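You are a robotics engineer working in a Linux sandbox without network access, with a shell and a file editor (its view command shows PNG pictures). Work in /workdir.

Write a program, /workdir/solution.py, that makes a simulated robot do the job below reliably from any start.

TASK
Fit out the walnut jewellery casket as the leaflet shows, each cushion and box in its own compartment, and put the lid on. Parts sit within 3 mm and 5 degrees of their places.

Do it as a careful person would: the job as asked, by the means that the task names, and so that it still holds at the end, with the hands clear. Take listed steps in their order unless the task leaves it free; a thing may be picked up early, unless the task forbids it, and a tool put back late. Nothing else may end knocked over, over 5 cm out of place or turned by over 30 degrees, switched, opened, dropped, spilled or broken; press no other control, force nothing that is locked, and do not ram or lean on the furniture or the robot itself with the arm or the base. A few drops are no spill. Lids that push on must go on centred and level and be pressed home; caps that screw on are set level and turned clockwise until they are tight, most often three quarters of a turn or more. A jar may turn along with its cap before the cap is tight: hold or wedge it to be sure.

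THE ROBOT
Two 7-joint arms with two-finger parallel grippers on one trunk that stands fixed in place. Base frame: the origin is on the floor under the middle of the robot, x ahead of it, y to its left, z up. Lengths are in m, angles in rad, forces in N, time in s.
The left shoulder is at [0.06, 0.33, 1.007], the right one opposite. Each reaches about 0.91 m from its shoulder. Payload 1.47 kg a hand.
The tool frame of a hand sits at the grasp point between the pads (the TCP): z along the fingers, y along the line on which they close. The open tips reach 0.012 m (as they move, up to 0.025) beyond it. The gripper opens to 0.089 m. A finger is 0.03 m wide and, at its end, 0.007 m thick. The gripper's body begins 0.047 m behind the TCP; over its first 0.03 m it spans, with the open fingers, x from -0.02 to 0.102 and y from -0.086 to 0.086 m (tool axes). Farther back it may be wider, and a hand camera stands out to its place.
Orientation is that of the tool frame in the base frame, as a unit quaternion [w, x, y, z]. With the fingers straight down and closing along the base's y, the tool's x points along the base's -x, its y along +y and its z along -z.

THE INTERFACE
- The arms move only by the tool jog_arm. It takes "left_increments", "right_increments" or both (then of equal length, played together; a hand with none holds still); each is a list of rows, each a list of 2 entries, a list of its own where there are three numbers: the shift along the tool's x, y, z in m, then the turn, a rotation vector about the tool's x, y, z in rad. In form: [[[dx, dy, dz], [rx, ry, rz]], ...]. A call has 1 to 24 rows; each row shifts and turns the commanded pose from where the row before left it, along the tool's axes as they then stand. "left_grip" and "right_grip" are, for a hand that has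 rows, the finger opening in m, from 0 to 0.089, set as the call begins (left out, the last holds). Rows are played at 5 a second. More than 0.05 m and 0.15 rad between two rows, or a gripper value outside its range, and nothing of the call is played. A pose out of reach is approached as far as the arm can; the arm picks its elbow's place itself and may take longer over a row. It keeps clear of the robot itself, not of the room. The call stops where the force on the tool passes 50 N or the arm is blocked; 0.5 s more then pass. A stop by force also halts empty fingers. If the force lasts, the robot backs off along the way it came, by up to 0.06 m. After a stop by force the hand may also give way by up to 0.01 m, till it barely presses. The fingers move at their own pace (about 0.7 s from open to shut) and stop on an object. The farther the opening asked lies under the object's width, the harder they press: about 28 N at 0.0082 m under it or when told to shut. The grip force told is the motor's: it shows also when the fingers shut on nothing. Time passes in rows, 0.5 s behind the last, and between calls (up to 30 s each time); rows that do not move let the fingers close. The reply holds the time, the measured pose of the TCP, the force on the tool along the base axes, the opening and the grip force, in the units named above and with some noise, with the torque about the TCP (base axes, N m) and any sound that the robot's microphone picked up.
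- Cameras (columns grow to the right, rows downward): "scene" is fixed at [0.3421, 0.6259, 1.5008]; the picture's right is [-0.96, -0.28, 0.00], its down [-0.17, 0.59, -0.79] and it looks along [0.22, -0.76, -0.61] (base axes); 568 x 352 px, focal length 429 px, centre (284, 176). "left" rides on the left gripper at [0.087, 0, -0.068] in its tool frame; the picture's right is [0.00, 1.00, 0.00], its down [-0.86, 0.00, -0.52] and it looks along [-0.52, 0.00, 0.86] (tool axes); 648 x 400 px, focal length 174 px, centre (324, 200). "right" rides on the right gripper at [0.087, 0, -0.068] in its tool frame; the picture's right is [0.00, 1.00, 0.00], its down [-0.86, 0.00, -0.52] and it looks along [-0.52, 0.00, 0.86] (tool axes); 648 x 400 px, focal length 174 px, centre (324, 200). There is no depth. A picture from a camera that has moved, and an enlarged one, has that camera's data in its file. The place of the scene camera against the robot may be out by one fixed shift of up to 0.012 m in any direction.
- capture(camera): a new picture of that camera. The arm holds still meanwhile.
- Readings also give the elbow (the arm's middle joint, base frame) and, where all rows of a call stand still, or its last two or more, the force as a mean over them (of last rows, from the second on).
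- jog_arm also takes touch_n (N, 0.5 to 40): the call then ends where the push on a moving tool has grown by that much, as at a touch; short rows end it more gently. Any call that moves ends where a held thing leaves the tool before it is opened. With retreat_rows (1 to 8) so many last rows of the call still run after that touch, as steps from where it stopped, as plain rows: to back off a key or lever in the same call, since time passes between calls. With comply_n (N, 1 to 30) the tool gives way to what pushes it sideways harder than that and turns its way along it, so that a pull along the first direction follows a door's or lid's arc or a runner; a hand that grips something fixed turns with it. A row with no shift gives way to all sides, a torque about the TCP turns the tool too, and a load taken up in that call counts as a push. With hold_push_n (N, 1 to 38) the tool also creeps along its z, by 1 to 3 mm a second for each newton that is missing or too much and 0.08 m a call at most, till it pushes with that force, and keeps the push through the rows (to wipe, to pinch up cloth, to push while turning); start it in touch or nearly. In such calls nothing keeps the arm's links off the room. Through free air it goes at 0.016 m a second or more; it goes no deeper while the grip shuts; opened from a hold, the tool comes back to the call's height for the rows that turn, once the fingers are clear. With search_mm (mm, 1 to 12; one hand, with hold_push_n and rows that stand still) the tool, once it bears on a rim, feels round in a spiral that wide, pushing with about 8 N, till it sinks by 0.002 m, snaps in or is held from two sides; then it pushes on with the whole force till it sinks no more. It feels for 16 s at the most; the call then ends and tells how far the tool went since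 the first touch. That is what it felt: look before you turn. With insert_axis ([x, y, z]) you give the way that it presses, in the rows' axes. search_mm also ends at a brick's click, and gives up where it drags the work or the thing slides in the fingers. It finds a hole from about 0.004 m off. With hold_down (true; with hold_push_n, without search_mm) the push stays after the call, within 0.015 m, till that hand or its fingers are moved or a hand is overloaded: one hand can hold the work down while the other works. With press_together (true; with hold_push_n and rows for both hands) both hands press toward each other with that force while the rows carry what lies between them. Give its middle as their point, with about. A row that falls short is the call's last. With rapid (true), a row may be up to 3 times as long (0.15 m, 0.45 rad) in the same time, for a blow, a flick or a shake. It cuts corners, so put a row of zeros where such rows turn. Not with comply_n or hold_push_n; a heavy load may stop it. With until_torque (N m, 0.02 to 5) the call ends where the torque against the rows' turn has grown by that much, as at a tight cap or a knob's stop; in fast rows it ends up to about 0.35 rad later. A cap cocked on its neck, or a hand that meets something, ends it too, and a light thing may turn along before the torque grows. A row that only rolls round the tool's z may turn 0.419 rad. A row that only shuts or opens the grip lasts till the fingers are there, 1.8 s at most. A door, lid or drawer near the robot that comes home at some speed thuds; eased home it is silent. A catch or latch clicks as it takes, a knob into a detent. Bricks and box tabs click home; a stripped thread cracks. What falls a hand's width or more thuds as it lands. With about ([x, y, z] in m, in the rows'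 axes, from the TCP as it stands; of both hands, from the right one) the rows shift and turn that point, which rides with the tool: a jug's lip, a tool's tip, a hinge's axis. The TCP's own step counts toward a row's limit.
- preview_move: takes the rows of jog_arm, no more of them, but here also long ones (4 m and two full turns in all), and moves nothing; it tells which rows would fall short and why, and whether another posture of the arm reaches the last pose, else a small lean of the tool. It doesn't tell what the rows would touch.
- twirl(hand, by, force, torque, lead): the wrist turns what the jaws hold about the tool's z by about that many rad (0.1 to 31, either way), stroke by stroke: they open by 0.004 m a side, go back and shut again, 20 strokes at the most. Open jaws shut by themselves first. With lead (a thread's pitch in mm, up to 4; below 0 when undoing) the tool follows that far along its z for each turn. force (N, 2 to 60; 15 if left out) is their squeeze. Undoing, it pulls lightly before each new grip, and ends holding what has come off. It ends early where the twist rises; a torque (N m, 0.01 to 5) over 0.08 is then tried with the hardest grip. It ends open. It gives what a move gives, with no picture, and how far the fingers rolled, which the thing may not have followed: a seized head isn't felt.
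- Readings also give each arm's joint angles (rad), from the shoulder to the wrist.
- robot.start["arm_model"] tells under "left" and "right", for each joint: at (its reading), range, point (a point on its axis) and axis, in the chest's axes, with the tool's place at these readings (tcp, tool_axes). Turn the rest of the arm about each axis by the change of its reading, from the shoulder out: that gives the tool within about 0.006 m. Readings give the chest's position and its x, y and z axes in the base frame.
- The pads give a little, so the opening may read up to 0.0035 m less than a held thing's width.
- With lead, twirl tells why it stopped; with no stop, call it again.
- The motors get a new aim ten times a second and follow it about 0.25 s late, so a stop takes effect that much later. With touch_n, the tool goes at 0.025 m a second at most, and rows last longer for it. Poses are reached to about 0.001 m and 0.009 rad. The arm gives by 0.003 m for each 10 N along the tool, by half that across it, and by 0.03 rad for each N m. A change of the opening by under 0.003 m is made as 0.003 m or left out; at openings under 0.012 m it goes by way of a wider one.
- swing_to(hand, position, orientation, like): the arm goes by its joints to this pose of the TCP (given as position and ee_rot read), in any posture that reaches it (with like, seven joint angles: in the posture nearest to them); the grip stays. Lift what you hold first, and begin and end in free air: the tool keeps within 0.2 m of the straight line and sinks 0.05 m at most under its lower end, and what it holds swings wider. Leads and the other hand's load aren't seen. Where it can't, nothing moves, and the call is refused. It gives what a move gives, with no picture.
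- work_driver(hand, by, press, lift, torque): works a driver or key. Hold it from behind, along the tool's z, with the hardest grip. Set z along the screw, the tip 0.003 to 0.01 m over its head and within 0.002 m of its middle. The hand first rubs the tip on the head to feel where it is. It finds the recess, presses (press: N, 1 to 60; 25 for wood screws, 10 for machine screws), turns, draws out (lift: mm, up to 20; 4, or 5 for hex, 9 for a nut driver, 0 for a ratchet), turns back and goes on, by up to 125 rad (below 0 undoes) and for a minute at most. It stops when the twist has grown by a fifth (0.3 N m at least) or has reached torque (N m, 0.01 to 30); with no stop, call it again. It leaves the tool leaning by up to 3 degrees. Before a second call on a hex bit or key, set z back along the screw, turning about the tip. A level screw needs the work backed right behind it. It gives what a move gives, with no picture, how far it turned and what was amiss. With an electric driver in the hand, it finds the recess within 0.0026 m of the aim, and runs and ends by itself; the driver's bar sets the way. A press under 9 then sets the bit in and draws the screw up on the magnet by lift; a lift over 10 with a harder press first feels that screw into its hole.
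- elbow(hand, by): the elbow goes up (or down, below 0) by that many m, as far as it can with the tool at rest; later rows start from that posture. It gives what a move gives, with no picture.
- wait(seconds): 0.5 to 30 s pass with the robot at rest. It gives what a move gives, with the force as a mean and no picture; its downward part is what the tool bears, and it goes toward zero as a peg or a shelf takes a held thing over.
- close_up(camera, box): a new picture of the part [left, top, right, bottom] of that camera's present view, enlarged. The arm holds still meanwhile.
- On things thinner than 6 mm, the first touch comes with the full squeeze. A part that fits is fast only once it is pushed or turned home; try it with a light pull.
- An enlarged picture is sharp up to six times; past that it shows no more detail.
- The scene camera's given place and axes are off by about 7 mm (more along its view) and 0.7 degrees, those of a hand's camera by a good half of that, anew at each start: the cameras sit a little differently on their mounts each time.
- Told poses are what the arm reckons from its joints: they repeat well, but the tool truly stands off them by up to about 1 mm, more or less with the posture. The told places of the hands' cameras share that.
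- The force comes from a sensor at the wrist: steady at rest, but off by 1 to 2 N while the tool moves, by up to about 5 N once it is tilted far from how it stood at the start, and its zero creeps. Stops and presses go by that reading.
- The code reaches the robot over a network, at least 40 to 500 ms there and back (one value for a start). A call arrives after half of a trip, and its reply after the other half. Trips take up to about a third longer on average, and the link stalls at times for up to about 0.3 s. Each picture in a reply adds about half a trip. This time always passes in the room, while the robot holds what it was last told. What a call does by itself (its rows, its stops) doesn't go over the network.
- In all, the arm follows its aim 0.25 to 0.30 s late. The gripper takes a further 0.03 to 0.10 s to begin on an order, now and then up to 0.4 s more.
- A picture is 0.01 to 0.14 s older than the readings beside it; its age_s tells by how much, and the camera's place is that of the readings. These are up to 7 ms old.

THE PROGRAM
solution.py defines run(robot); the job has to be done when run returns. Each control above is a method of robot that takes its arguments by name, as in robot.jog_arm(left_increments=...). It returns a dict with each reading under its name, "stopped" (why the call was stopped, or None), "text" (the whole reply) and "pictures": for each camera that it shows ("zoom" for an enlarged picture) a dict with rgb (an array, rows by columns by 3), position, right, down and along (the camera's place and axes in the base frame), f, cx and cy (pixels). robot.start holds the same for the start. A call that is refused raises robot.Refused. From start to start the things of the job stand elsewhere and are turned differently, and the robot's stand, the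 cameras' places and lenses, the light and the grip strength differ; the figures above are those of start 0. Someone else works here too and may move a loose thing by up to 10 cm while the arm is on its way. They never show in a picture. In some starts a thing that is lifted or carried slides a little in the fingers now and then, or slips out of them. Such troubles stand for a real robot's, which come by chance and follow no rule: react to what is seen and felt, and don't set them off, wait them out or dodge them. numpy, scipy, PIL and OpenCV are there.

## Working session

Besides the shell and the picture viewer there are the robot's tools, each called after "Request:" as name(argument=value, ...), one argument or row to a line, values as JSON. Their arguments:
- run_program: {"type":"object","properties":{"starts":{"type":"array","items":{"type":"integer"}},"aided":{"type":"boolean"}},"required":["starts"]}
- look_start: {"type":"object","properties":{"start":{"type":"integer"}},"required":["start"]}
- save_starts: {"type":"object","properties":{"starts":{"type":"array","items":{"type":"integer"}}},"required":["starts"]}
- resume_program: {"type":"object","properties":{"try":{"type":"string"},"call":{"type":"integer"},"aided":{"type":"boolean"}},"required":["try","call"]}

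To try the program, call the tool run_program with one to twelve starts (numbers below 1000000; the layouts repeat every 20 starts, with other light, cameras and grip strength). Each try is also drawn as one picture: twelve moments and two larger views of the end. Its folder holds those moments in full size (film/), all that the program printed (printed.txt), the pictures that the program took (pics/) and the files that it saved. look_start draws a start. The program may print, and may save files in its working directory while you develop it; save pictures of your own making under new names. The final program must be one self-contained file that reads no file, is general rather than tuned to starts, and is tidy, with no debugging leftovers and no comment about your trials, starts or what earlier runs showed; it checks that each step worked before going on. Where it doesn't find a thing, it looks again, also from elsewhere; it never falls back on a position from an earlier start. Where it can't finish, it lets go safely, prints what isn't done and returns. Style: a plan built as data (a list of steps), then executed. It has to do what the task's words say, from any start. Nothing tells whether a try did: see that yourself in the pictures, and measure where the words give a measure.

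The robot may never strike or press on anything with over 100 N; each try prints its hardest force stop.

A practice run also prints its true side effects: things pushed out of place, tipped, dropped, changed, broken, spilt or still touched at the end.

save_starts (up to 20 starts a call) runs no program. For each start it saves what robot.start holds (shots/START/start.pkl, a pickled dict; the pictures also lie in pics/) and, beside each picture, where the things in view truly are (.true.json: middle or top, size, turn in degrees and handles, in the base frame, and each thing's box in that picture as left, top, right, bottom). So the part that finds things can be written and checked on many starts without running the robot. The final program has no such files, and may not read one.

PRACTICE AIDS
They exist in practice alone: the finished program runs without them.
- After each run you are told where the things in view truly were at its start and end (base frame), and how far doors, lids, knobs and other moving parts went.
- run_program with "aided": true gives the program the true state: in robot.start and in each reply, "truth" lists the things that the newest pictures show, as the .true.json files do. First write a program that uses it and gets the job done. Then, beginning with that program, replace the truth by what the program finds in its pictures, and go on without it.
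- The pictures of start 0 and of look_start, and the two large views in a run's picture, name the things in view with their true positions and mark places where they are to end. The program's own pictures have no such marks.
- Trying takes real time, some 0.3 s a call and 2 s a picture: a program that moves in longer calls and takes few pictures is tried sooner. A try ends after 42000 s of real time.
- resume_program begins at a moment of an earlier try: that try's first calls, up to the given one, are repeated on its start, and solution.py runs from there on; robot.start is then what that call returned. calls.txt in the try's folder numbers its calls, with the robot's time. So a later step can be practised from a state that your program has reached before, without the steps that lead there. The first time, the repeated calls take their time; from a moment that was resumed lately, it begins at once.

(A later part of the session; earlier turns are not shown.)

```bash
cd /workdir && cat src/arm.py src/bench.py
```

```text
# --------------------------------------------------------------------------
# One arm with its gripper and camera
# --------------------------------------------------------------------------

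WRIST_BACK = 0.247      # from the TCP back to the level of the wrist centre
WRIST_SIDE = 0.076      # from the tool's axis out to the wrist centre
WRIST_REACH = 0.640     # shoulder to wrist, a little short of a straight arm
UPPER_ARM, FOREARM, FOREARM_SKEW = 0.298, 0.351, 0.222
ELBOW_UP = [-0.25, -0.5, 0.0, 2.2, 0.0, 1.3, 0.0]
FULL_OPEN = 0.089
STILL = [[0.0, 0.0, 0.0], [0.0, 0.0, 0.0]]


class Trouble(Exception):
    """A step did not go as planned."""


class Hopeless(Exception):
    """A step cannot be done, and trying again will not help."""


def tip_length(gap):
    """How far the finger tips stand beyond the TCP; they swing on links."""
    return np.sqrt(0.055 ** 2 - (gap / 2 - 0.009) ** 2) - 0.0299


def heading_of(pose):
    return np.arctan2(pose[0, 1], -pose[1, 1])


class Arm:
    def __init__(self, robot, side):
        self.robot = robot
        self.side = side
        start = robot.start
        self.shoulder = np.add(start["chest position"], start["arm_model"][side]["point"][0])
        self.sign = np.sign(self.shoulder[1])
        self.parking = frame((0.34, 0.4 * self.sign, 1.08), hand_rotation(0, 10 * DEG))
        self.correction = np.eye(4)     # from the poses that this arm tells to those that both agree on
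        self._read(start)
        picture = start["pictures"][side]
        self.lens = View(picture)
        self.told_mount = inv(self.pose) @ self.lens.told
        self.mount = self.told_mount.copy()
        self.balance = np.ones(3, np.float32)

    def _read(self, reply):
        side = self.side
        w, x, y, z = reply[side + "_ee_rot"]
        self.pose = self.correction @ frame(reply[side + "_position"], Rotation.from_quat([x, y, z, w]).as_matrix())
        self.force = np.array(reply[side + "_contact_force"])
        self.torque = np.array(reply[side + "_torque"])
        self.gap = reply[side + "_finger_gap"]
        self.squeeze = reply[side + "_finger_force"]
        self.joints = reply[side + "_joint angles"]
        self.stopped = reply["stopped"]

    def strain(self, pose):
        """How near a pose comes to the arm's limits: 0 is easy, over 1 is out of bounds."""
        axis = pose[:3, 2]
        line = pose[:3, 3] - WRIST_BACK * axis - self.shoulder
        across = line - (line @ axis) * axis
        wrist = line - WRIST_SIDE * across / np.linalg.norm(across)
        span = np.linalg.norm(wrist)
        droop = np.arccos(np.clip((FOREARM ** 2 + span ** 2 - UPPER_ARM ** 2) / (2 * FOREARM * span), -1, 1))
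        pitch = np.arcsin(wrist[2] / span) - droop - FOREARM_SKEW
        bearing = np.arctan2(wrist[1], wrist[0])
        forearm = rot(UP * bearing) @ [np.cos(pitch), 0, np.sin(pitch)] @ pose[:3, :3]
        roll, bend = abs(np.arctan2(forearm[1], forearm[0])), np.arccos(forearm[2])
        return max(0.0, 1 + (span - WRIST_REACH) / 0.04, 1 + (roll - 2.5) / 0.8,
                   1 + (abs(self.twist(pose)) - 2.5) / 0.8, 1 + (0.4 - bend) / 0.3)

    def outward(self, position):
        return np.arctan2(position[1] - self.shoulder[1], position[0] - self.shoulder[0])

    def twist(self, pose):
        """About how far the last joint stands from the middle of its range."""
        return wrap(heading_of(pose) - self.outward(pose[:3, 3] - WRIST_BACK * pose[:3, 2]))

    def _heading(self, pose):
        return self.outward(pose[:3, 3] - WRIST_BACK * pose[:3, 2]) + self.twist(pose)

    def between(self, start, end, step=0.03, turn=0.12):
        """Poses along a straight line, turning the way that the last joint allows."""
        first, last = self._heading(start), self._heading(end)
        lean = rot(-UP * first) @ start[:3, :3]
        change = rotvec(lean.T @ rot(-UP * last) @ end[:3, :3])
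        shift = end[:3, 3] - start[:3, 3]
        count = int(max(np.linalg.norm(shift) / step,
                        (abs(last - first) + np.linalg.norm(change)) / turn)) + 1
        return [frame(start[:3, 3] + t * shift,
                      rot(UP * (first + t * (last - first))) @ lean @ rot(t * change))
                for t in np.arange(1, count + 1) / count]

    def jog(self, rows, grip=None, **options):
        if grip is not None:
            options[self.side + "_grip"] = float(np.clip(grip, 0, FULL_OPEN))
        for first in range(0, len(rows), 24):
            options[self.side + "_increments"] = rows[first:first + 24]
            self._read(self.robot.jog_arm(**options))
            if self.stopped:
                return

    def _rows(self, poses, step, turn):
        rows, last = [], self.pose
        for goal in poses:
            for pose in self.between(last, goal, step, turn):
                twist = to_twist(inv(last) @ pose)
                rows.append([twist[:3].tolist(), twist[3:].tolist()])
                last = pose
        return rows

    def move(self, *poses, grip=None, step=0.03, turn=0.12):
        """Go through these poses in free air."""
        self.jog(self._rows(poses, step, turn) + [STILL] * 2, grip)
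        if self.stopped:
            raise Trouble(f"the {self.side} arm was stopped: {self.stopped}")
        if np.linalg.norm(self.pose[:3, 3] - poses[-1][:3, 3]) > 0.006:
            raise Trouble(f"the {self.side} arm fell short of its aim")

    def rise(self, height, step=0.01):
        """Go straight up, as far as the arm can."""
        self.jog(self._rows([shifted(self.pose, height * UP)], step, 0.1))

    def lower_to(self, pose, heights):
        """Come down in stages, each of which takes out what the joints lagged in the one before."""
        for height in heights:
            self.move(shifted(pose, height * MM * UP), step=0.005, turn=0.04)

    def feel(self, *poses, force, step=2 * MM):
        """Go slowly through these poses. True if a touch ended the move."""
        self.jog(self._rows(poses, step, 0.02), touch_n=force)
        return bool(self.stopped)

        self.jog([STILL] * 4, opening)

    def rest(self):
        self._read(self.robot.wait(seconds=0.5))

    def unwind(self):
        """Go to the parking place, rolling the hand so that its camera faces outward."""
        model = self.robot.start["arm_model"][self.side]
        shift = (self.parking[:3, 3] - self.pose[:3, 3]) @ self.pose[:3, :3]
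        self.jog([[(shift / 16).tolist(), STILL[1]]] * 16)
        angle = -self.joints[6] * np.sign(np.dot(model["axis"][6], model["tool_axes"][2]))
        self.jog([[STILL[0], [0.0, 0.0, float(angle / 12)]]] * 12)
        self.move(self.parking)
        self.square_up()

    @property
    def skew(self):
        """How far the elbow has wandered aside, which ends with the shoulder at its stop."""
        return abs(self.joints[2])

    def square_up(self):
        """At the parking place, bring the elbow back over the line from shoulder to wrist."""
        x, y, z, w = Rotation.from_matrix(self.parking[:3, :3]).as_quat().tolist()
        with contextlib.suppress(self.robot.Refused):
            self._read(self.robot.swing_to(hand=self.side, position=self.parking[:3, 3].tolist(),
                                           orientation=[w, x, y, z], like=ELBOW_UP))

    def aimed(self, eye, rotation):
        """The pose of the tool that puts its camera at `eye`."""
        return frame(eye - rotation @ self.mount[:3, 3], rotation)

    def look(self, points=None):
        """A picture from the hand, enlarged to hold `points` if they are given."""
        if points is None:
            picture = self.robot.capture(camera=self.side)["pictures"][self.side]
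        else:
            box = self.lens.box_around(apply(inv(self.pose @ self.mount), points))
            picture = self.robot.close_up(camera=self.side, box=box)["pictures"]["zoom"]
        return View(picture, self)

    def set_white_balance(self):
        """Take most of the colour cast out, by the white gripper body at the picture's foot."""
        rgb = self.look().rgb
        rows, columns = rgb.shape[:2]
        white = np.median(rgb[-rows // 8:, columns // 3:-columns // 3], axis=(0, 1))
        self.balance = self.balance * (white.max() / white) ** 0.7
# --------------------------------------------------------------------------
# What is known of the bench
# --------------------------------------------------------------------------

RIM_CENTRE = frame((0, 0, RIM * MM))
WIDE_SEARCH = (8, 6, 4, 2.5, 1.5, 1)


@dataclass(eq=False)
class Thing:
    kind: Kind
    pose: np.ndarray
    placed: bool = False
    stray: bool = False     # it has fallen or been pushed, and may lie in any way

    @property
    def corners(self):
        return apply(self.pose, self.kind.corners)

    @property
    def middle(self):
        return apply(self.pose, self.kind.bulk[0].mean(axis=0))

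    def solids(self):
        return [Solid(corners, self.pose) for corners in self.kind.bulk]

    def offsets(self, goal):
        return self.corners - apply(goal, self.kind.corners)

    def sits_at(self, goal):
        offsets = self.offsets(goal)
        return offsets[:, 2].max() < 1.6 * MM and np.linalg.norm(offsets, axis=1).mean() < 2.8 * MM

    def overlaps(self, other):
        nearest = np.min([solid.distance(apply(self.pose, self.kind.skin)) for solid in other.solids()], axis=0)
        return nearest.min() < -2 * MM or np.median(nearest) < 3 * MM


class Bench:
    """The work board, the casket and the parts. `base` is the frame of the casket between its corner stops."""

    def __init__(self, base, stock):
        self.base = base
        self.stock = stock      # how many parts there are of each kind
        self.casket = Thing(CASKET, base)
        self.things = []
        self.blocks = [Solid(block((54 * a, 79 * a), (92 * b, 117 * b), (0, 8)), base)
                       for a in (-1, 1) for b in (-1, 1)]
        self.leaflet = self._easel(base @ frame((0.095, 0, 0)), 400)

    @staticmethod
    def _easel(foot, half_width):
        leaning = foot @ frame(-BOARD_THICKNESS * MM * UP, rot([0, 26 * DEG, 0]))
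        return Solid(block((0, 100), (-half_width, half_width), (0, 305)), leaning)

    def at(self, x, y, z):
        return apply(self.base, np.array([x, y, z]) * MM)

    def local(self, points):
        return apply(inv(self.base), points)

    def move_casket(self, pose):
        change = pose @ inv(self.casket.pose)
        for thing in [self.casket] + [thing for thing in self.things if thing.placed]:
            thing.pose = change @ thing.pose

    def in_casket(self, point):
        return np.all(np.abs(apply(inv(self.casket.pose), point))[:2] < CASKET.corners.max(axis=0)[:2])

    def loose(self, kind):
        return [thing for thing in self.things if thing.kind is kind and not thing.placed]

    def parts(self, without=None):
        return [solid for thing in self.things if thing is not without for solid in thing.solids()]

    def screens(self, without=None):
        return [self.leaflet, *self.casket.solids(), *self.parts(without)]

    def ground(self, sunk=0.0):
        table = block((-250, 600), (-900, 900), (-60, -BOARD_THICKNESS))
        return [Solid(corners, shifted(self.base, -sunk * UP)) for corners in (BOARD, table)]

    def obstacles(self, without=None):
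        """What the hands keep clear of. The finger tips may come nearer to the ground than to the rest."""
        clutter = Solid(block((170, 600), (-900, 900), (-20, 50)), self.base)
        return self.screens(without) + self.blocks + self.ground(2.5 * MM) + [clutter]

    def find_leaflet(self, view):
        """Place the leaflet by its lower edge, so that the hands can keep off it."""
        grid = level_grid(block((92, 190), (-420, 420), (0,)), -BOARD_THICKNESS * MM)
        white = np.uint8(PAPER_WHITE.likeness(view.colours(apply(self.base, grid))) > 0.5)
        white = cv2.morphologyEx(white, cv2.MORPH_CLOSE, np.ones((5, 5)))
        white = cv2.morphologyEx(white, cv2.MORPH_OPEN, np.ones((45, 3)))
        rows = np.nonzero(white.any(axis=1))[0]
        if not 0.35 < len(rows) * CELL < 0.5:
            return False
        edge = grid[rows, white[rows].argmax(axis=1)]
        edge = edge[edge[:, 0] < np.median(edge[:, 0]) + 15 * MM]
        slope, x = np.polyfit(edge[:, 1], edge[:, 0], 1)
        y = (edge[0, 1] + edge[-1, 1]) / 2
        self.leaflet = self._easel(self.base @ flat((x + slope * y - 3 * MM, y, 0), -slope),
                                   np.ptp(edge[:, 1]) / MM / 2 + 3)
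        return True

    def note_holders(self):
        """The blocks in which the dividers stand stay behind when those are taken."""
        for kind, span in ((LONG_DIVIDER, 75 * MM), (SHORT_DIVIDER, 40 * MM)):
            self.blocks += [Solid(slab(7, 10, 0, 8), thing.pose @ frame((along, 0, 0)))
                            for thing in self.loose(kind) for along in (-span, span)]

    def resting_poses(self, kind, rough):
        """The ways in which a part may lie near a rough pose, each with its spread."""
        if kind.form in ("divider", "lid"):
            for along, aside in ((0, 0), (0, 3), (0, -3), (12, 0), (-12, 0)):
                yield rough @ frame((along * MM, aside * MM, 0)), (8, 8, 0.7, 0.3, 0.3, 4)
            return
        offset = self.local(rough[:3, 3]) - BOARD.mean(axis=0)
        beyond = (np.abs(offset) - np.ptp(BOARD, axis=0) / 2)[:2] / MM
        for turn in (0, 90, 30, -30, 60, -60):
            level = rough @ flat((0, 0, 0), turn * DEG)
            if beyond.max() < 12:
                yield level, (10, 10, 0.7, 0.4, 0.4, 15)
            else:
                yield shifted(level, -BOARD_THICKNESS * MM * UP), (10, 10, 1, 0.4, 0.4, 15)
            for axis in np.nonzero((beyond > -12) & (beyond < 45))[0]:
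                out = self.base[:3, axis] * np.sign(offset[axis])
                tipped = rot(np.cross(UP, out) * 22 * DEG) @ level[:3, :3]
                yield frame(level[:3, 3] - 5 * MM * out - 2 * MM * UP, tipped), (10, 10, 5, 12, 12, 15)

    def update(self, views, area, kinds):
        """Look for loose parts in an area of the casket's frame. Gives those that are found."""
        self.things = [thing for thing in self.things if thing.placed or thing.stray or not self._gone(thing, views)]
        found = []
        for kind in kinds:
            count = self.stock[kind] - sum(thing.placed for thing in self.things if thing.kind is kind)
            settled = found + [thing for thing in self.things if thing.placed or thing.stray] + [self.casket]
            for thing in self._search(views, kind, area, count, settled):
                if sum(other.kind is kind for other in found) < count and not any(map(thing.overlaps, found)):
                    self.things = [other for other in self.things if not thing.overlaps(other)] + [thing]
                    found.append(thing)
            for stale in self.loose(kind)[:-count or None]:
                self.things.remove(stale)
        return found

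    def _gone(self, thing, views):
        shares = [colour_share(view, thing.kind, thing.pose, self.screens(thing)) for view in views]
        return max((share for share in shares if share is not None), default=1) < 0.4

    def _search(self, views, kind, area, count, settled):
        """The parts of one kind that the pictures agree on, clear of the `settled` things, the surest first."""
        screens = [self.leaflet, *self.casket.solids()]
        masks = screens + [solid for thing in self.things if thing.kind is not kind or thing.placed
                           for solid in thing.solids()]
        middle = self.base @ frame(BOARD.mean(axis=0) * (1, 1, 0))
        lookalikes = [Solid(trim, middle) for trim in ring((600, 900), (105, 390), (-1, 0))] \
            + self.casket.solids() if kind.form == "divider" else []
        fits = []
        for view in views:
            for rough in rough_places(view, kind, self.base, area, count + 3, masks, lookalikes):
                sure = [Thing(kind, fit.pose) for fit in fits if fit.quality * fit.seen > 0.7]
                if len(sure) >= count or any(map(Thing(kind, rough).overlaps, sure)) \
                        or (colour_share(view, kind, rough, masks) or 0) < 0.5:
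                    continue
                near = [solid for thing in self.things if not thing.overlaps(Thing(kind, rough))
                        for solid in thing.solids()]
                fit = best_fit(views, kind.patches, self.resting_poses(kind, rough), screens + near)
                if fit.quality > 0.55 and fit.seen > 0.55 and (colour_share(view, kind, fit.pose, masks) or 0) > 0.5 \
                        and not any(map(Thing(kind, fit.pose).overlaps, settled)):
                    fits.append(fit)
        return [Thing(kind, fit.pose) for fit in sorted(fits, key=lambda fit: -fit.quality * fit.seen)]


def best_fit(views, patches, starts, screens=(), enough=0.85, pivot=np.eye(4)):
    """The best fit from several (pose, spread) starts. The spreads hold in the part's frame `pivot`."""
    fits = []
    for pose, spread in starts:
        fits.append(fit_outline(views, patches, pose, spread, screens, WIDE_SEARCH, pose @ pivot))
        if fits[-1].quality > enough:
            break
    return max(fits, key=lambda fit: fit.quality)


def find_casket(view):
    """The casket's frame from one picture, at whatever height the table is."""
    area = block((400, 950), (-450, 450), (0,))
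    starts = [(pose, (10, 10, 10, 0.3, 0.3, 3)) for height in np.arange(0.76, 0.9, 0.008)
              for pose in rough_places(view, CASKET, frame(UP * height), area, 1, degrees=range(-30, 31, 3))]
    if starts:
        fit = best_fit([view], CASKET.patches, starts)
        if fit.quality > 0.75 and fit.seen > 0.7:
            return flat(fit.pose[:3, 3], yaw_of(fit.pose))
    return None


def refind_casket(views, last, screens):
    """The casket's pose after it may have been pushed, even up onto its stops; or None."""
    area = block((-220, 220), (-260, 260), (0,))
    roughs = [last] + [pose for view, look in itertools.product(views, (CASKET, CASKET_WALLS))
                       for pose in rough_places(view, look, last, area, 2, degrees=range(-90, 90, 3))]
    fit = best_fit(views, CASKET.patches, [(shifted(pose, lift * UP), (10, 10, 5, 3, 3, 4))
                                           for pose in roughs for lift in (0, 8 * MM)], screens, 0.8, RIM_CENTRE)
    return fit.pose if fit.quality > 0.65 else None


def fit_mount(arm, base, casket_views, finger_views):
    """Work out how the camera truly sits on the hand. Gives the casket's frame as this arm finds it."""
    for reaches in ((10, 8, 6, 4, 2.5, 1.5), WIDE_SEARCH, (2.5, 1.5, 1, 0.7, 0.5)):
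        rims, pads = [], []
        for view in casket_views + finger_views:
            view.pose = view.tool @ arm.mount
        for view in casket_views:
            fit = fit_outline([view], CASKET.patches, base, (8, 8, 8, 1, 1, 2), (), reaches, base @ RIM_CENTRE)
            if fit.quality > 0.7:
                rims.append((view.tool, inv(view.pose) @ fit.pose @ RIM_CENTRE))
        for view in finger_views:
            view.hand = []
            pad = frame(UP * (tip_length(view.gap) - 12 * MM))
            fit = fit_outline([view], [finger_patch(view.gap)], view.tool, (6, 6, 6, 0.4, 0.4, 0.4), (),
                              reaches, view.tool @ pad)
            if fit.quality > 0.65:
                pads.append((pad[:3, 3], (inv(view.pose) @ fit.pose @ pad)[:3, 3]))

        def misses(x):
            mount, rim = arm.told_mount @ from_twist(x[:6]), base @ flat(x[6:9], x[9]) @ RIM_CENTRE
            return np.concatenate(
                [to_twist(inv(rim) @ tool @ mount @ seen) / UNITS / (0.4, 0.4, 0.4, 0.3, 0.3, 0.1) for tool, seen in rims]
                + [(apply(mount, seen) - pad) / (0.3 * MM) for pad, seen in pads]
                + [x[:6] / UNITS / (4, 4, 4, 0.4, 0.4, 0.4), x[6:] / 0.02])

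        x = least_squares(misses, np.zeros(10), x_scale=MM, loss="soft_l1", f_scale=2).x
        arm.mount, base = arm.told_mount @ from_twist(x[:6]), base @ flat(x[6:9], x[9])
    if len(rims) < 2 or not pads:
        raise Trouble(f"the {arm.side} camera could not be calibrated")
    return base
```

```bash
cd /workdir && cat src/grasp.py src/drops.py src/trace.py lg.sh ed.py
```

```text
# --------------------------------------------------------------------------
# Choosing a hand and a way to hold a part
# --------------------------------------------------------------------------

HALF_TURN = flat((0, 0, 0), np.pi)
SIDES = [frame(rotation=turn.round()) for turn in Rotation.create_group("O").as_matrix()]
LEANS = (0, 10, 20, 27, 34, 40, -10)
ROOMS = ((2.5 * MM, 14 * MM), (1.5 * MM, 8 * MM), (0.5 * MM, 5 * MM))   # round the hand, and between the fingers
RELEASE_PLAY = 6 * MM


@dataclass(eq=False)
class Grasp:
    tool: np.ndarray            # the TCP in the part's frame
    way: np.ndarray             # the side of the part from which the hand comes
    width: float
    cost: float
    arm: Arm = None
    opening: float = None
    goal: np.ndarray = None     # where the hand takes the part
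    drop: float = 0.0           # how far above its goal the part is let go

    def at(self, pose, distance=0.0):
        """The TCP for a part at this pose, with the hand still `distance` away."""
        return pose @ shifted(self.tool, distance * self.way)


@functools.lru_cache(maxsize=None)
def hand_skin(gap_mm):
    fingers, rest = hand_blocks(gap_mm * MM)
    return (np.vstack([skin_points(corners, 4) for corners in fingers]),
            np.vstack([skin_points(corners, 16) for corners in rest]))


def hand_solids(tool, gap):
    return [Solid(corners, tool) for group in hand_blocks(gap) for corners in group]


def hand_clearance(tool, gap, solids):
    """The room round the hand, its bulkier parts counting as 4 mm nearer than they are."""
    fingers, rest = hand_skin(round(gap / MM))
    return min(clearance(apply(tool, fingers), solids), clearance(apply(tool, rest), solids) - 4 * MM)


def leaning_holds(side, x, tip, heading, width, penalty, leans):
    """Grasps from above in the frame `side`, with the pads' lowest corner at the height `tip` (mm, degrees)."""
    for lean in leans:
        to_low_corner = np.clip(lean * 0.4, -10, 10) * MM
        rise = (15 * MM - abs(to_low_corner)) * abs(np.sin(lean * DEG))
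        tool = frame((x * MM, 0, tip * MM + rise), hand_rotation(heading * DEG, lean * DEG)) \
            @ frame((to_low_corner, 0, -tip_length(width * MM)))
        yield Grasp(side @ tool, side[:3, 2], width * MM, penalty + abs(lean - 5) / 70)


def top_holds(kind, leans=LEANS):
    """The ways to hold a part that allow it to be put in its place."""
    if kind.form == "divider":
        spots = [(x, 15, heading, 5, abs(x) / 300) for x in (-75, -40, -27, 27, 40, 75) for heading in (0, 180)
                 if abs(x) in ((27, 75) if kind is LONG_DIVIDER else (27, 40))]
    elif kind.form == "cushion":
        spots = [(0, 19, 0, 43, 0), (0, 19, 180, 43, 0), (0, 16, 90, 55.5, 0.25), (0, 16, 270, 55.5, 0.25)]
    else:
        tip, width = (21.5, 12.8) if kind.form == "box" else (19, 22)
        spots = [(0, tip, heading, width, 0) for heading in range(0, 360, 15)]
    return [hold for spot in spots for hold in leaning_holds(np.eye(4), *spot, leans)]


def side_holds(thing):
    """The ways to hold a fallen part by its body, whichever of its sides is up.

    A divider may also be taken aslant, by two opposite edges, where one of these lies too low for a square grip.
    """
    body, holds = thing.kind.bulk[0], []
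    slants = (0, 8, -8, 16, -16, 24, -24) if thing.kind.form == "divider" else (0,)
    for side, slant in itertools.product(SIDES, np.array(slants) * DEG):
        length, width, height = np.ptp(body, axis=0) @ np.abs(side[:3, :3]) / MM
        turned = frame(body.mean(axis=0), side[:3, :3] @ rot([slant, 0, 0]))
        if max(width, height) < 60 and tilt_of(thing.pose @ turned) <= tilt_of(thing.pose @ side) < 55 * DEG:
            cos, sin = np.cos(slant), abs(np.sin(slant))
            for along, bite in itertools.product((0, -0.17, 0.17, -0.35, 0.35), (11, 7, 4.2, 3.2)):
                holds += leaning_holds(turned, along * length, (height * cos - width * sin) / 2 - bite, 0,
                                       width * cos + height * sin, abs(along) / 2 + 3 / bite + 2 * sin,
                                       (0, 15, 30, 45, -15))
    return holds


def comfort(arm, tool):
    """The cost of a pose of the hand at the bench; infinite if the arm should not go there."""
    strain = arm.strain(tool) if tool[2, 2] < -0.65 else 1
    return strain ** 3 / 2 if strain < 1 else np.inf


def with_pick_cost(grasps, thing):
    """Those grasps that their arms can reach where the part lies, the easiest first."""
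    grasps = [replace(grasp, cost=grasp.cost + comfort(grasp.arm, grasp.at(thing.pose, 0.03))
                      + max(0, -grasp.arm.sign * thing.pose[1, 3])) for grasp in grasps]
    return sorted((grasp for grasp in grasps if grasp.cost < np.inf), key=lambda grasp: grasp.cost)


def towards(goal, arms, holds):
    """The grasps with which an arm can reach a goal, either way round, the easiest first."""
    grasps = [replace(hold, arm=arm, goal=end, cost=hold.cost + comfort(arm, hold.at(end, 0.045)))
              for hold, arm, end in itertools.product(holds, arms, (goal, goal @ HALF_TURN))]
    return sorted((grasp for grasp in grasps if grasp.cost < np.inf), key=lambda grasp: grasp.cost)


def clear_at_pick(grasps, bench, thing):
    """Those grasps that have room where the part lies, the roomy ones first."""
    solids, ground = bench.obstacles(thing), bench.ground()
    for (room, play), grasp in itertools.product(ROOMS, grasps):
        if hand_clearance(grasp.at(thing.pose), grasp.width + play, ground) > 0 and all(
                hand_clearance(grasp.at(thing.pose, distance), grasp.width + play, solids) > room
                for distance in (0, 0.012, 0.03)) and hand_clearance(grasp.at(thing.pose), grasp.width, solids) > room:
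            yield replace(grasp, opening=grasp.width + play, cost=grasp.cost - room / MM)


def clear_at_goal(grasps, bench, kind, solids):
    """Those grasps that have room at their goal. A cushion is let go with the fingers over the rim."""
    for grasp in grasps:
        drop = 0.0
        if kind.form == "cushion" and bench.in_casket(grasp.goal[:3, 3]):
            tips = bench.local(apply(grasp.at(grasp.goal), hand_skin(round(grasp.width / MM))[0]))
            drop = (RIM + 1.6) * MM - tips[:, 2].min()
        if hand_clearance(grasp.at(grasp.goal, drop), grasp.width + RELEASE_PLAY, solids) > 1.2 * MM:
            yield replace(grasp, drop=drop)


def choose_grasp(bench, arms, thing, goal, holds=None):
    """The easiest grasp that takes a part from where it lies to `goal`, or None."""
    solids = bench.obstacles(thing)
    grasps = with_pick_cost(towards(goal, arms, holds or top_holds(thing.kind)), thing)
    return next(clear_at_goal(clear_at_pick(grasps, bench, thing), bench, thing.kind, solids), None)


def meeting_pose(bench, solids, first, second):
    """Where a part can pass from one hand to the other, each coming from its own side; or None."""
    across = first.tool[:3, 2] - second.tool[:3, 2]
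    square = Rotation.align_vectors([(0, second.arm.sign, 0)], [across])[0].as_matrix()
    between_hands = frame(-(first.tool[:3, 3] + second.tool[:3, 3]) / 2)
    poses = [frame(bench.at(-45, y, 0), rot(UP * yaw * DEG) @ rot([0, spin * DEG, 0]) @ square) @ between_hands
             for y, yaw, spin in itertools.product((0, -80, 80), (0, -30, 30), range(0, 360, 15))]

    def effort(pose):
        tools = [(grasp.arm, shifted(grasp.at(pose), 0.12 * UP)) for grasp in (first, second)]
        if any(tool[2, 2] > 0.1 or abs(tool[2, 1]) > 0.8 or arm.strain(tool) > 0.8 for arm, tool in tools):
            return np.inf
        return sum(arm.strain(tool) ** 2 + (1 + tool[2, 2]) ** 2 + abs(arm.twist(tool)) / 10 for arm, tool in tools)

    ranked = sorted(zip(map(effort, poses), poses), key=lambda option: option[0])[:10]
    for (cost, pose), height in itertools.product(ranked, (0.1, 0.125, 0.15)):
        pose = shifted(pose, height * UP)
        if cost < np.inf and all(hand_clearance(grasp.at(pose), FULL_OPEN, solids) > 12 * MM
                                 for grasp in (first, second)):
            return pose
    return None


def choose_hand_over(bench, arms, thing, goal):
    """One grasp that lifts a part off its side and holds it out, and one that takes it on to `goal`; or None."""
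    solids = bench.obstacles(thing)
    onward = {arm: list(clear_at_goal(towards(goal, [arm], top_holds(thing.kind)), bench, thing.kind, solids))
              for arm in arms}
    lifts = with_pick_cost([replace(hold, arm=arm) for hold in side_holds(thing) for arm in arms], thing)
    for first in clear_at_pick(lifts, bench, thing):
        giver = [solid for distance, play in ((0, 0), (0, 10 * MM), (0.025, 10 * MM))
                 for solid in hand_solids(first.at(np.eye(4), distance), first.width + play)]
        for second in onward[arms[first.arm is arms[0]]][:40]:
            second = replace(second, opening=second.width + 14 * MM)
            if first.way @ second.way < 0.5 and first.tool[:3, 2] @ second.tool[:3, 2] < 0.4 and all(
                    hand_clearance(second.at(np.eye(4), distance), second.opening, giver) > 4 * MM
                    for distance in (0, 0.02, 0.04)):
                pose = meeting_pose(bench, solids, first, second)
                if pose is not None:
                    return replace(first, goal=pose), second
    return None


def free_spots(bench, thing, near, up=UP):
    """Poses on the mat where there is room for a part with its side `up` on top, nearest to `near` first."""
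    solids = bench.screens(thing) + bench.blocks
    over_board = Solid(np.vstack([BOARD, BOARD + UP]), bench.base)
    lie = inv(max(SIDES, key=lambda side: side[:3, 2] @ up))
    lie = shifted(lie, -apply(lie, thing.kind.corners)[:, 2].min() * UP)
    spots = [bench.at(x, y, 0) for x in (-108, -70, -15, 40) for y in range(-390, 340, 40)]
    for spot in sorted(spots, key=lambda spot: np.linalg.norm(spot - near)):
        poses = [flat(spot, yaw_of(bench.base) + turn * DEG) @ lie for turn in range(0, 180, 30)]
        for pose in sorted(poses, key=lambda pose: abs(wrap(yaw_of(pose) - yaw_of(thing.pose), np.pi))):
            skin = apply(pose, thing.kind.skin)
            if over_board.distance(skin).max() < 0 and clearance(skin, solids) > 3 * MM:
                yield pose


def way_stations(bench, arms, thing, goal):
    """Free spots on the mat from which a part can be brought to `goal`."""
    for spot in itertools.islice(free_spots(bench, thing, bench.at(-70, 0, 0)), 40):
        start, thing.pose = thing.pose, spot
        onward = choose_grasp(bench, arms, thing, goal)
        thing.pose = start
        if onward:
            yield spot


def choose_moves(bench, arms, thing, goal):
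    """The one or two grasps that bring a part to `goal`, or else to a way station; or None."""
    for target in itertools.chain([goal], itertools.islice(way_stations(bench, arms, thing, goal), 12)):
        grasp = choose_grasp(bench, arms, thing, target)
        grasps = [grasp] if grasp else tilt_of(thing.pose) > 35 * DEG and choose_hand_over(bench, arms, thing, target)
        if grasps:
            return grasps
    return None


def set_down_place(bench, grasp, thing):
    """The nearest free spot on which the part in a hand can be laid, or None."""
    solids = bench.obstacles(thing)
    for spot in free_spots(bench, thing, grasp.arm.pose[:3, 3], grasp.way):
        for pose in (spot, flat(spot[:3, 3], np.pi) @ frame(rotation=spot[:3, :3])):
            if grasp.arm.strain(grasp.at(pose)) < 1 \
                    and hand_clearance(grasp.at(pose), grasp.width + RELEASE_PLAY, solids) > 2 * MM:
                return pose
    return None
# dev only: open the fingers in mid carry, to exercise the recovery
_D={'rng':None,'todo':0}
_ins=Fitter.insert
def _insert(F):
    if _D['todo']:
        _D['todo']=0; a=F.grasp.arm; jog=a.jog; frac=_D['rng'].uniform(.1,1)
        def cut(rows,grip=None,**o):
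            del a.jog; n=max(1,int((len(rows)-2)*frac)); jog(rows[:n]); jog(rows[n:n+2]+[STILL]*2,F.grasp.width+.025); a.rise(.03); a.set_grip(F.grasp.width-.008)
            raise Trouble(f'DROP at {frac:.2f}')
        a.jog=cut
    _ins(F)
Fitter.insert=_insert
_co=Fitter.carry_out
def _carry(F,step):
    _D['rng']=_D['rng'] or np.random.default_rng(int(F.bench.base[0,3]*1e6)); i=PLAN.index(step)
    if i>=LAST: raise Hopeless('test over')
    _D['todo']=i>=FIRST; _co(F,step)
Fitter.carry_out=_carry
FIRST,LAST=0,4
# dev only: logs to log.txt, keeps views and fit overlays
import time as _time
_log=open('log.txt','w'); _S={'pic':0,'call':0,'clock':0,'F':None,'quiet':0}
def log(*a): print(f"[c{_S['call']} t{_S['clock']:.0f}]",*a,file=_log,flush=True)
def _rel(p):
    b=_S['F'].bench if _S['F'] else None
    return tw(inv(b.base)@p if b else p)
def _wrap(cls,name,after=None,before=None):
    f=getattr(cls,name)
    def g(self,*a,**k):
        if before: before(self,*a,**k)
        r=f(self,*a,**k)
        try: after and after(self,r,*a,**k)
        except Exception as e: log('trace error',name,repr(e))
        return r
    setattr(cls,name,g)
def _looked(a,v,*x,**k):
    _S['call']+=1; _S['pic']+=1; v.n=_S['pic']; v.side=a.side; keep(v,f"v{v.n:03d}")
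def _readed(a,r,reply):
    _S['call']+=1; _S['clock']=reply.get('clock',0)
    snd=[l for l in reply.get('text','').split('\n') if 'sound' in l.lower() or 'heard' in l.lower()]
    if a.stopped or snd: log('   stop',a.side,a.stopped,snd,'F',a.force.tolist(),'gap',a.gap)
_wrap(Arm,'look',_looked); _wrap(Arm,'_read',_readed)
_wrap(Fitter,'__init__',lambda s,r,*a:(_S.update(F=s,call=0)))
def _th(t): return f"{t.kind.name}{np.round(_rel(t.pose)).astype(int).tolist()}"
def _state(): 
    F=_S['F']; b=F.bench
    return dict(base=b.base,things=[(t.kind.name,t.pose,t.placed) for t in b.things],leaflet=b.leaflet.__dict__,holders=[h.__dict__ for h in b.blocks])
def _upd(b,views,area,kinds):
    _S['quiet']=1; _S['t']=_time.process_time(); pickle.dump((_state(),[v.n for v in views],area,[k.name for k in kinds]),open(f'u{views[0].n:03d}.pkl','wb'))
def _upded(b,r,views,*a): _S['quiet']=0; log(' scan',[v.n for v in views],f"{_time.process_time()-_S['t']:.0f}s",*map(_th,r))
_wrap(Bench,'update',_upded,_upd)
_wrap(Fitter,'calibrate',lambda s,r,a:(_S.update(quiet=0),log('cal',a.side,tw(inv(a.told_mount)@a.mount),tw(s.bench.base),'leaf',(s.bench.leaflet.half[1]*1e3).round())),lambda *a:_S.update(quiet=1))
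_wrap(Fitter,'travel',lambda s,r,a,*x:log('   q',a.side,np.round(a.joints,1).tolist()))
_wrap(Arm,'square_up',lambda a,r:log('   square',a.side,np.round(a.joints,1).tolist()))
_wrap(Fitter,'locate_casket',None,lambda *a:_S.update(quiet=1))
_wrap(Fitter,'carry_out',None,lambda s,step:log('STEP',step))
_wrap(Fitter,'take',lambda s,r,t,g:log(' picked gap',g.arm.gap,g.arm.squeeze,'F',g.arm.force.tolist()),lambda s,t,g:log(' pick',_th(t),g.arm.side,'at',(g.tool[:3,3]*1e3).round().tolist(),'head',round(heading_of(g.tool)/DEG),'lean',round(np.arccos(np.clip(-g.tool[:3,2]@g.way,-1,1))/DEG),'w',g.width,round(g.opening,4),'drop',round(g.drop,4)))
_wrap(Fitter,'measure_held',lambda s,r,**k:log('  held vs goal',tw(inv(s.grasp.goal)@s.held.pose),'slip',tw(s.grasp.tool@s.in_hand)))
_wrap(Arm,'feel',lambda a,r,*p,**k:log('  feel',r,'left',tw(inv(p[-1])@a.pose)[:3],'F',a.force.tolist(),'T',a.torque.tolist(),*(('part',tw(inv(_S['F'].grasp.goal)@a.pose@_S['F'].in_hand)) if _S['F'].held else ())))
_wrap(Fitter,'measure_seated',lambda s,r,a,t,g:log('  lies',tw(inv(g)@t.pose)))
_fit=fit_outline
def fit_outline(views,patches,pose,spread,screens=(),*a,**k):
    F=_fit(views,patches,pose,spread,screens,*a,**k)
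    if not _S['quiet']:
        c=patches is CASKET.patches
        log('    fit',[v.n for v in views],'casket' if c else '',f'q{F.quality:.2f} s{F.seen:.2f}',tw(inv(pose)@F.pose))
        for v in views:
            key=(v.n,c)
            if F.quality>=_S.get(key,0):
                _S[key]=F.quality; cv2.imwrite(f"f{v.n:03d}{'c' if c else ''}.jpg",draw(v,[(patches,F.pose)],screens),[cv2.IMWRITE_JPEG_QUALITY,93])
    return F
_T=Trouble.__init__
Trouble.__init__=lambda s,m:(_T(s,m),log('TROUBLE',m))[0]

_fs=find_stray
def find_stray(views,kind,bench,space,hints=()):
    _S['quiet']=1; pickle.dump((_state(),[v.n for v in views],(space,hints),[kind.name]),open(f'hunt{views[0].n:03d}.pkl','wb'))
    p=_fs(views,kind,bench,space,hints); _S['quiet']=0
    log(' HUNT',views[0].n,kind.name,None if p is None else (np.round(bench.local(Thing(kind,p).middle)*1e3).tolist(),'yaw',round(yaw_of(inv(bench.base)@p)/DEG),'tilt',round(tilt_of(p)/DEG)))
    if p is not None:
        for v in views: cv2.imwrite(f'f{v.n:03d}.jpg',draw(v,[(kind.patches,p)],bench.screens()))
    return p
_wrap(Bench,'move_casket',None,lambda b,p:log('TROUBLE casket moved',_rel(p)))
_wrap(Fitter,'hand_over',None,lambda s,g:log(' HANDOVER',_rel(s.grasp.at(s.grasp.goal)),_rel(g.at(s.grasp.goal))))
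_print=print
def print(*a,**k): _print(*[str(x) if 'file' in k else str(x)[:100] for x in a],**k)
#!/bin/bash
# lg.sh rundir... : short story of a run
for d in "$@"; do echo "== $d"; grep -E "STEP|TROUBLE|HUNT|HANDOVER| pick " $d/log.txt | sed -E 's/ t[0-9]+\]/]/; s/\.0([],])/\1/g; s/([0-9])\.[0-9]+([],])/\1\2/g; s/, /,/g; s/ drop [0-9.]+//; s/(short|long) divider//' | cut -c1-${W:-125}; done
def sub(f,a,b,n=1):
    f='/workdir/src/'+f+'.py'; s=open(f).read(); assert s.count(a)>=1,(f,a); assert n==0 or s.count(a)==1,(f,a,'many'); open(f,'w').write(s.replace(a,b))
def between(f,a,b,new):
    f='/workdir/src/'+f+'.py'; s=open(f).read(); i=s.index(a); j=s.index(b,i) if b else len(s); open(f,'w').write(s[:i]+new+s[j:])
```

Request:
run_program(
  starts=[130,140,141,142],
)

```text
start 130: the program ran to its end; ended at 1620 s after 704 calls; force stops 0; side effects: none; picture: runs/019_start130/film.png
truly, at the start (base frame, m): long divider middle [0.754, -0.19, 0.838], turned -96.0 degrees; short divider middle [0.706, -0.15, 0.838], turned -96.0 degrees; short divider middle [0.651, -0.145, 0.838], turned -96.0 degrees; short divider middle [0.596, -0.139, 0.838], turned -96.0 degrees; ring cushion middle [0.586, -0.244, 0.838], turned -96.0 degrees; ring cushion middle [0.674, -0.341, 0.838], turned 69.0 degrees; ring cushion middle [0.676, -0.262, 0.838], turned -96.0 degrees; ring cushion middle [0.579, -0.315, 0.838], turned -96.0 degrees; enamel earring box middle [0.639, 0.448, 0.838], turned 16.0 degrees; enamel earring box middle [0.618, 0.264, 0.838], turned -58.0 degrees; enamel earring box middle [0.618, 0.18, 0.838], turned -6.0 degrees; glazed casket lid middle [0.751, 0.323, 0.841], turned -96.0 degrees
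truly, at the end (base frame, m): long divider middle [0.714, 0.071, 0.844], turned -96.0 degrees; short divider middle [0.709, 0.021, 0.844], turned -6.0 degrees; short divider middle [0.715, 0.07, 0.844], turned 174.0 degrees; short divider middle [0.645, -0.052, 0.838], turned -39.0 degrees; ring cushion middle [0.584, -0.243, 0.838], turned -96.0 degrees; ring cushion middle [0.672, -0.341, 0.838], turned 69.0 degrees; ring cushion middle [0.674, -0.262, 0.838], turned -96.0 degrees; ring cushion middle [0.577, -0.315, 0.838], turned -96.0 degrees; enamel earring box middle [0.639, 0.448, 0.838], turned 15.0 degrees; enamel earring box middle [0.618, 0.264, 0.838], turned -58.0 degrees; enamel earring box middle [0.617, 0.181, 0.838], turned -6.0 degrees; glazed casket lid middle [0.75, 0.323, 0.841], turned -96.0 degrees; rose face cloth middle [0.632, -0.573, 0.814], its own corners [[0.728, -0.719, 0.814], [0.777, -0.485, 0.814], [0.541, -0.433, 0.814], [0.492, -0.667, 0.814]], 100% lying open
truly, parts that move: wide middle drawer slides from 0 (shut) to 240 (open) mm: 0 at the start, 0 to 0 on the way, 0 at the end; hair dryer switch turns from 0 (shut) to 50 (open) degrees: -0 at the start, -0 to -0 on the way, -0 at the end; curling wand switch turns from 0 (shut) to 50 (open) degrees: -0 at the start, -0 to -0 on the way, -0 at the end; roller drawer slides from 0 (shut) to 240 (open) mm: 0 at the start, 0 to 0 on the way, 0 at the end
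long divider, lengthwise: the right arm was stopped: stopped in row 7 (right hand): the held thing l
long divider, lengthwise: DROP at 0.28
short divider, right slots: DROP at 0.58
short divider, right slots: the right arm fell short of its aim
short divider, right slots: the right arm fell short of its aim
short divider, right slots: the right arm fell short of its aim
short divider, right slots: the right arm fell short of its aim
short divider, middle slots: DROP at 0.63
short divider, left slots: the fingers did not close on the short divider
short divider, left slots: the fingers did not close on the short divider
short divider, left slots: the fingers did not close on the short divider
short divider, left slots: the fingers did not close on the short divider
short divider, left slots: the fingers did not close on the short divider
short divider, left slots: the fingers did not close on the short divider
short divider, left slots: the fingers did not close on the short divider
short divider, left slots: the fingers did not close on the short divider
Stopped: gave up after 8 tries. Not done: short divider, left slots; blue cushion, back right; blue

start 140: the program ran to its end; ended at 1327 s after 611 calls; force stops 0; side effects: none; picture: runs/019_start140/film.png
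truly, at the start (base frame, m): long divider middle [0.72, -0.36, 0.843], turned -94.0 degrees; short divider middle [0.67, -0.322, 0.843], turned -94.0 degrees; short divider middle [0.615, -0.318, 0.843], turned -94.0 degrees; short divider middle [0.56, -0.314, 0.843], turned -94.0 degrees; ring cushion middle [0.553, -0.419, 0.843], turned -94.0 degrees; ring cushion middle [0.713, -0.505, 0.843], turned 166.0 degrees; ring cushion middle [0.643, -0.425, 0.843], turned -94.0 degrees; ring cushion middle [0.611, -0.489, 0.843], turned 0.0 degrees; enamel earring box middle [0.584, 0.195, 0.844], turned -4.0 degrees; enamel earring box middle [0.566, 0.119, 0.844], turned 38.0 degrees; enamel earring box middle [0.557, 0.031, 0.844], turned -107.0 degrees; glazed casket lid middle [0.7, 0.152, 0.846], turned -94.0 degrees; walnut jewellery casket middle [0.671, -0.101, 0.85], turned -94.0 degrees; casket work board middle [0.645, -0.13, 0.827], turned -94.0 degrees
truly, at the end (base frame, m): long divider middle [0.672, -0.101, 0.849], turned -94.0 degrees; short divider middle [0.676, -0.051, 0.849], turned -4.0 degrees; short divider middle [0.672, -0.101, 0.849], turned -4.0 degrees; short divider middle [0.669, -0.15, 0.849], turned 176.0 degrees; ring cushion middle [0.553, -0.419, 0.843], turned -94.0 degrees; ring cushion middle [0.713, -0.505, 0.843], turned 166.0 degrees; ring cushion middle [0.643, -0.425, 0.843], turned -94.0 degrees; ring cushion middle [0.611, -0.489, 0.843], turned 0.0 degrees; enamel earring box middle [0.584, 0.195, 0.844], turned -4.0 degrees; enamel earring box middle [0.566, 0.119, 0.844], turned 38.0 degrees; enamel earring box middle [0.557, 0.031, 0.844], turned -107.0 degrees; glazed casket lid middle [0.7, 0.152, 0.846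], turned -94.0 degrees
truly, parts that move: wide middle drawer slides from 0 (shut) to 240 (open) mm: 0 at the start, 0 to 0 on the way, 0 at the end; roller drawer slides from 0 (shut) to 240 (open) mm: 0 at the start, 0 to 0 on the way, 0 at the end; curling wand switch turns from 0 (shut) to 50 (open) degrees: -0 at the start, -0 to -0 on the way, -0 at the end
long divider, lengthwise: DROP at 0.26
short divider, right slots: DROP at 0.45
short divider, middle slots: DROP at 0.76
short divider, left slots: the left arm fell short of its aim
short divider, left slots: the left arm fell short of its aim
short divider, left slots: the left arm fell short of its aim
short divider, left slots: the left arm fell short of its aim
short divider, left slots: the left arm fell short of its aim
short divider, left slots: DROP at 0.92
Stopped: test over. Not done: blue cushion, back right; blue cushion, front right; red cushion, back

start 141: the program ran to its end; ended at 958 s after 422 calls; force stops 0; side effects: none; picture: runs/019_start141/film.png
truly, at the start (base frame, m): long divider middle [0.699, -0.208, 0.848], turned -89.0 degrees; short divider middle [0.646, -0.174, 0.848], turned -89.0 degrees; short divider middle [0.591, -0.176, 0.848], turned -89.0 degrees; short divider middle [0.536, -0.177, 0.848], turned -89.0 degrees; ring cushion middle [0.538, -0.282, 0.848], turned -89.0 degrees; ring cushion middle [0.656, -0.365, 0.848], turned -43.0 degrees; ring cushion middle [0.628, -0.28, 0.848], turned -89.0 degrees; ring cushion middle [0.571, -0.398, 0.845], turned 11.0 degrees; enamel earring box middle [0.514, 0.362, 0.849], turned -156.0 degrees; enamel earring box middle [0.507, 0.258, 0.849], turned 56.0 degrees; enamel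 earring box middle [0.517, 0.143, 0.849], turned 1.0 degrees; glazed casket lid middle [0.632, 0.3, 0.851], turned -89.0 degrees; walnut jewellery casket middle [0.627, 0.045, 0.855], turned -89.0 degrees; casket work board middle [0.603, 0.015, 0.832], turned -89.0 degrees
truly, at the end (base frame, m): long divider middle [0.628, 0.045, 0.854], turned -89.0 degrees; short divider middle [0.626, 0.095, 0.854], turned -178.0 degrees; short divider middle [0.628, 0.046, 0.854], turned 1.0 degrees; short divider middle [0.629, -0.004, 0.854], turned -179.0 degrees; ring cushion middle [0.538, -0.282, 0.848], turned -89.0 degrees; ring cushion middle [0.656, -0.365, 0.848], turned -43.0 degrees; ring cushion middle [0.628, -0.28, 0.848], turned -89.0 degrees; ring cushion middle [0.57, -0.398, 0.845], turned 11.0 degrees; enamel earring box middle [0.514, 0.362, 0.849], turned -156.0 degrees; enamel earring box middle [0.507, 0.258, 0.849], turned 56.0 degrees; enamel earring box middle [0.517, 0.143, 0.849], turned 1.0 degrees; glazed casket lid middle [0.631, 0.301, 0.851], turned -89.0 degrees; rose face cloth middle [0.624, -0.603, 0.824], its own corners [[0.738, -0.736, 0.824], [0.758, -0.498, 0.824], [0.517, -0.476, 0.824], [0.498, -0.714, 0.824]], 100% lying open
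truly, parts that move: wide middle drawer slides from 0 (shut) to 240 (open) mm: 0 at the start, 0 to 0 on the way, 0 at the end; hair dryer switch turns from 0 (shut) to 50 (open) degrees: -0 at the start, -0 to -0 on the way, -0 at the end; curling wand switch turns from 0 (shut) to 50 (open) degrees: -0 at the start, -0 to -0 on the way, -0 at the end; roller drawer slides from 0 (shut) to 240 (open) mm: 0 at the start, 0 to 0 on the way, 0 at the end
long divider, lengthwise: DROP at 0.74
short divider, right slots: DROP at 0.35
short divider, middle slots: DROP at 0.73
short divider, left slots: DROP at 0.14
Stopped: test over. Not done: blue cushion, back right; blue cushion, front right; red cushion, back

start 142: the program ran to its end; ended at 1413 s after 689 calls; force stops 0; side effects: none; picture: runs/019_start142/film.png
truly, at the start (base frame, m): long divider middle [0.716, -0.212, 0.849], turned -86.0 degrees; short divider middle [0.662, -0.18, 0.849], turned -86.0 degrees; short divider middle [0.607, -0.184, 0.849], turned -86.0 degrees; short divider middle [0.552, -0.187, 0.849], turned -86.0 degrees; ring cushion middle [0.521, 0.027, 0.849], turned -12.0 degrees; ring cushion middle [0.653, -0.358, 0.849], turned -86.0 degrees; ring cushion middle [0.619, -0.293, 0.849], turned -12.0 degrees; ring cushion middle [0.586, -0.406, 0.845], turned 96.0 degrees; enamel earring box middle [0.496, 0.362, 0.849], turned -99.0 degrees; enamel earring box middle [0.514, 0.267, 0.849], turned 125.0 degrees; enamel earring box middle [0.522, 0.132, 0.849], turned 4.0 degrees; glazed casket lid middle [0.63, 0.294, 0.852], turned -86.0 degrees; walnut jewellery casket middle [0.635, 0.038, 0.856], turned -86.0 degrees; casket work board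 middle [0.613, 0.007, 0.832], turned -86.0 degrees
truly, at the end (base frame, m): long divider middle [0.636, 0.038, 0.855], turned -87.0 degrees; short divider middle [0.634, 0.088, 0.855], turned -177.0 degrees; short divider middle [0.637, 0.039, 0.855], turned 3.0 degrees; short divider middle [0.639, -0.012, 0.855], turned -176.0 degrees; ring cushion middle [0.521, 0.027, 0.849], turned -12.0 degrees; ring cushion middle [0.653, -0.358, 0.849], turned -86.0 degrees; ring cushion middle [0.619, -0.293, 0.849], turned -12.0 degrees; ring cushion middle [0.586, -0.406, 0.845], turned 95.0 degrees; enamel earring box middle [0.496, 0.362, 0.849], turned -99.0 degrees; enamel earring box middle [0.514, 0.267, 0.849], turned 125.0 degrees; enamel earring box middle [0.522, 0.132, 0.849], turned 4.0 degrees; glazed casket lid middle [0.63, 0.294, 0.852], turned -86.0 degrees
truly, parts that move: wide middle drawer slides from 0 (shut) to 240 (open) mm: 0 at the start, 0 to 0 on the way, 0 at the end; roller drawer slides from 0 (shut) to 240 (open) mm: 0 at the start, 0 to 0 on the way, 0 at the end; hair dryer switch turns from 0 (shut) to 50 (open) degrees: -0 at the start, -0 to -0 on the way, -0 at the end; curling wand switch turns from 0 (shut) to 50 (open) degrees: -0 at the start, -0 to -0 on the way, -0 at the end
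long divider, lengthwise: DROP at 0.48
short divider, right slots: DROP at 0.16
short divider, middle slots: DROP at 0.83
short divider, middle slots: the right arm fell short of its aim
short divider, middle slots: the right arm fell short of its aim
short divider, middle slots: the right arm fell short of its aim
short divider, middle slots: the right arm fell short of its aim
short divider, middle slots: the right arm fell short of its aim
short divider, middle slots: the left arm fell short of its aim
short divider, left slots: DROP at 0.48
Stopped: test over. Not done: blue cushion, back right; blue cushion, front right; red cushion, back
```

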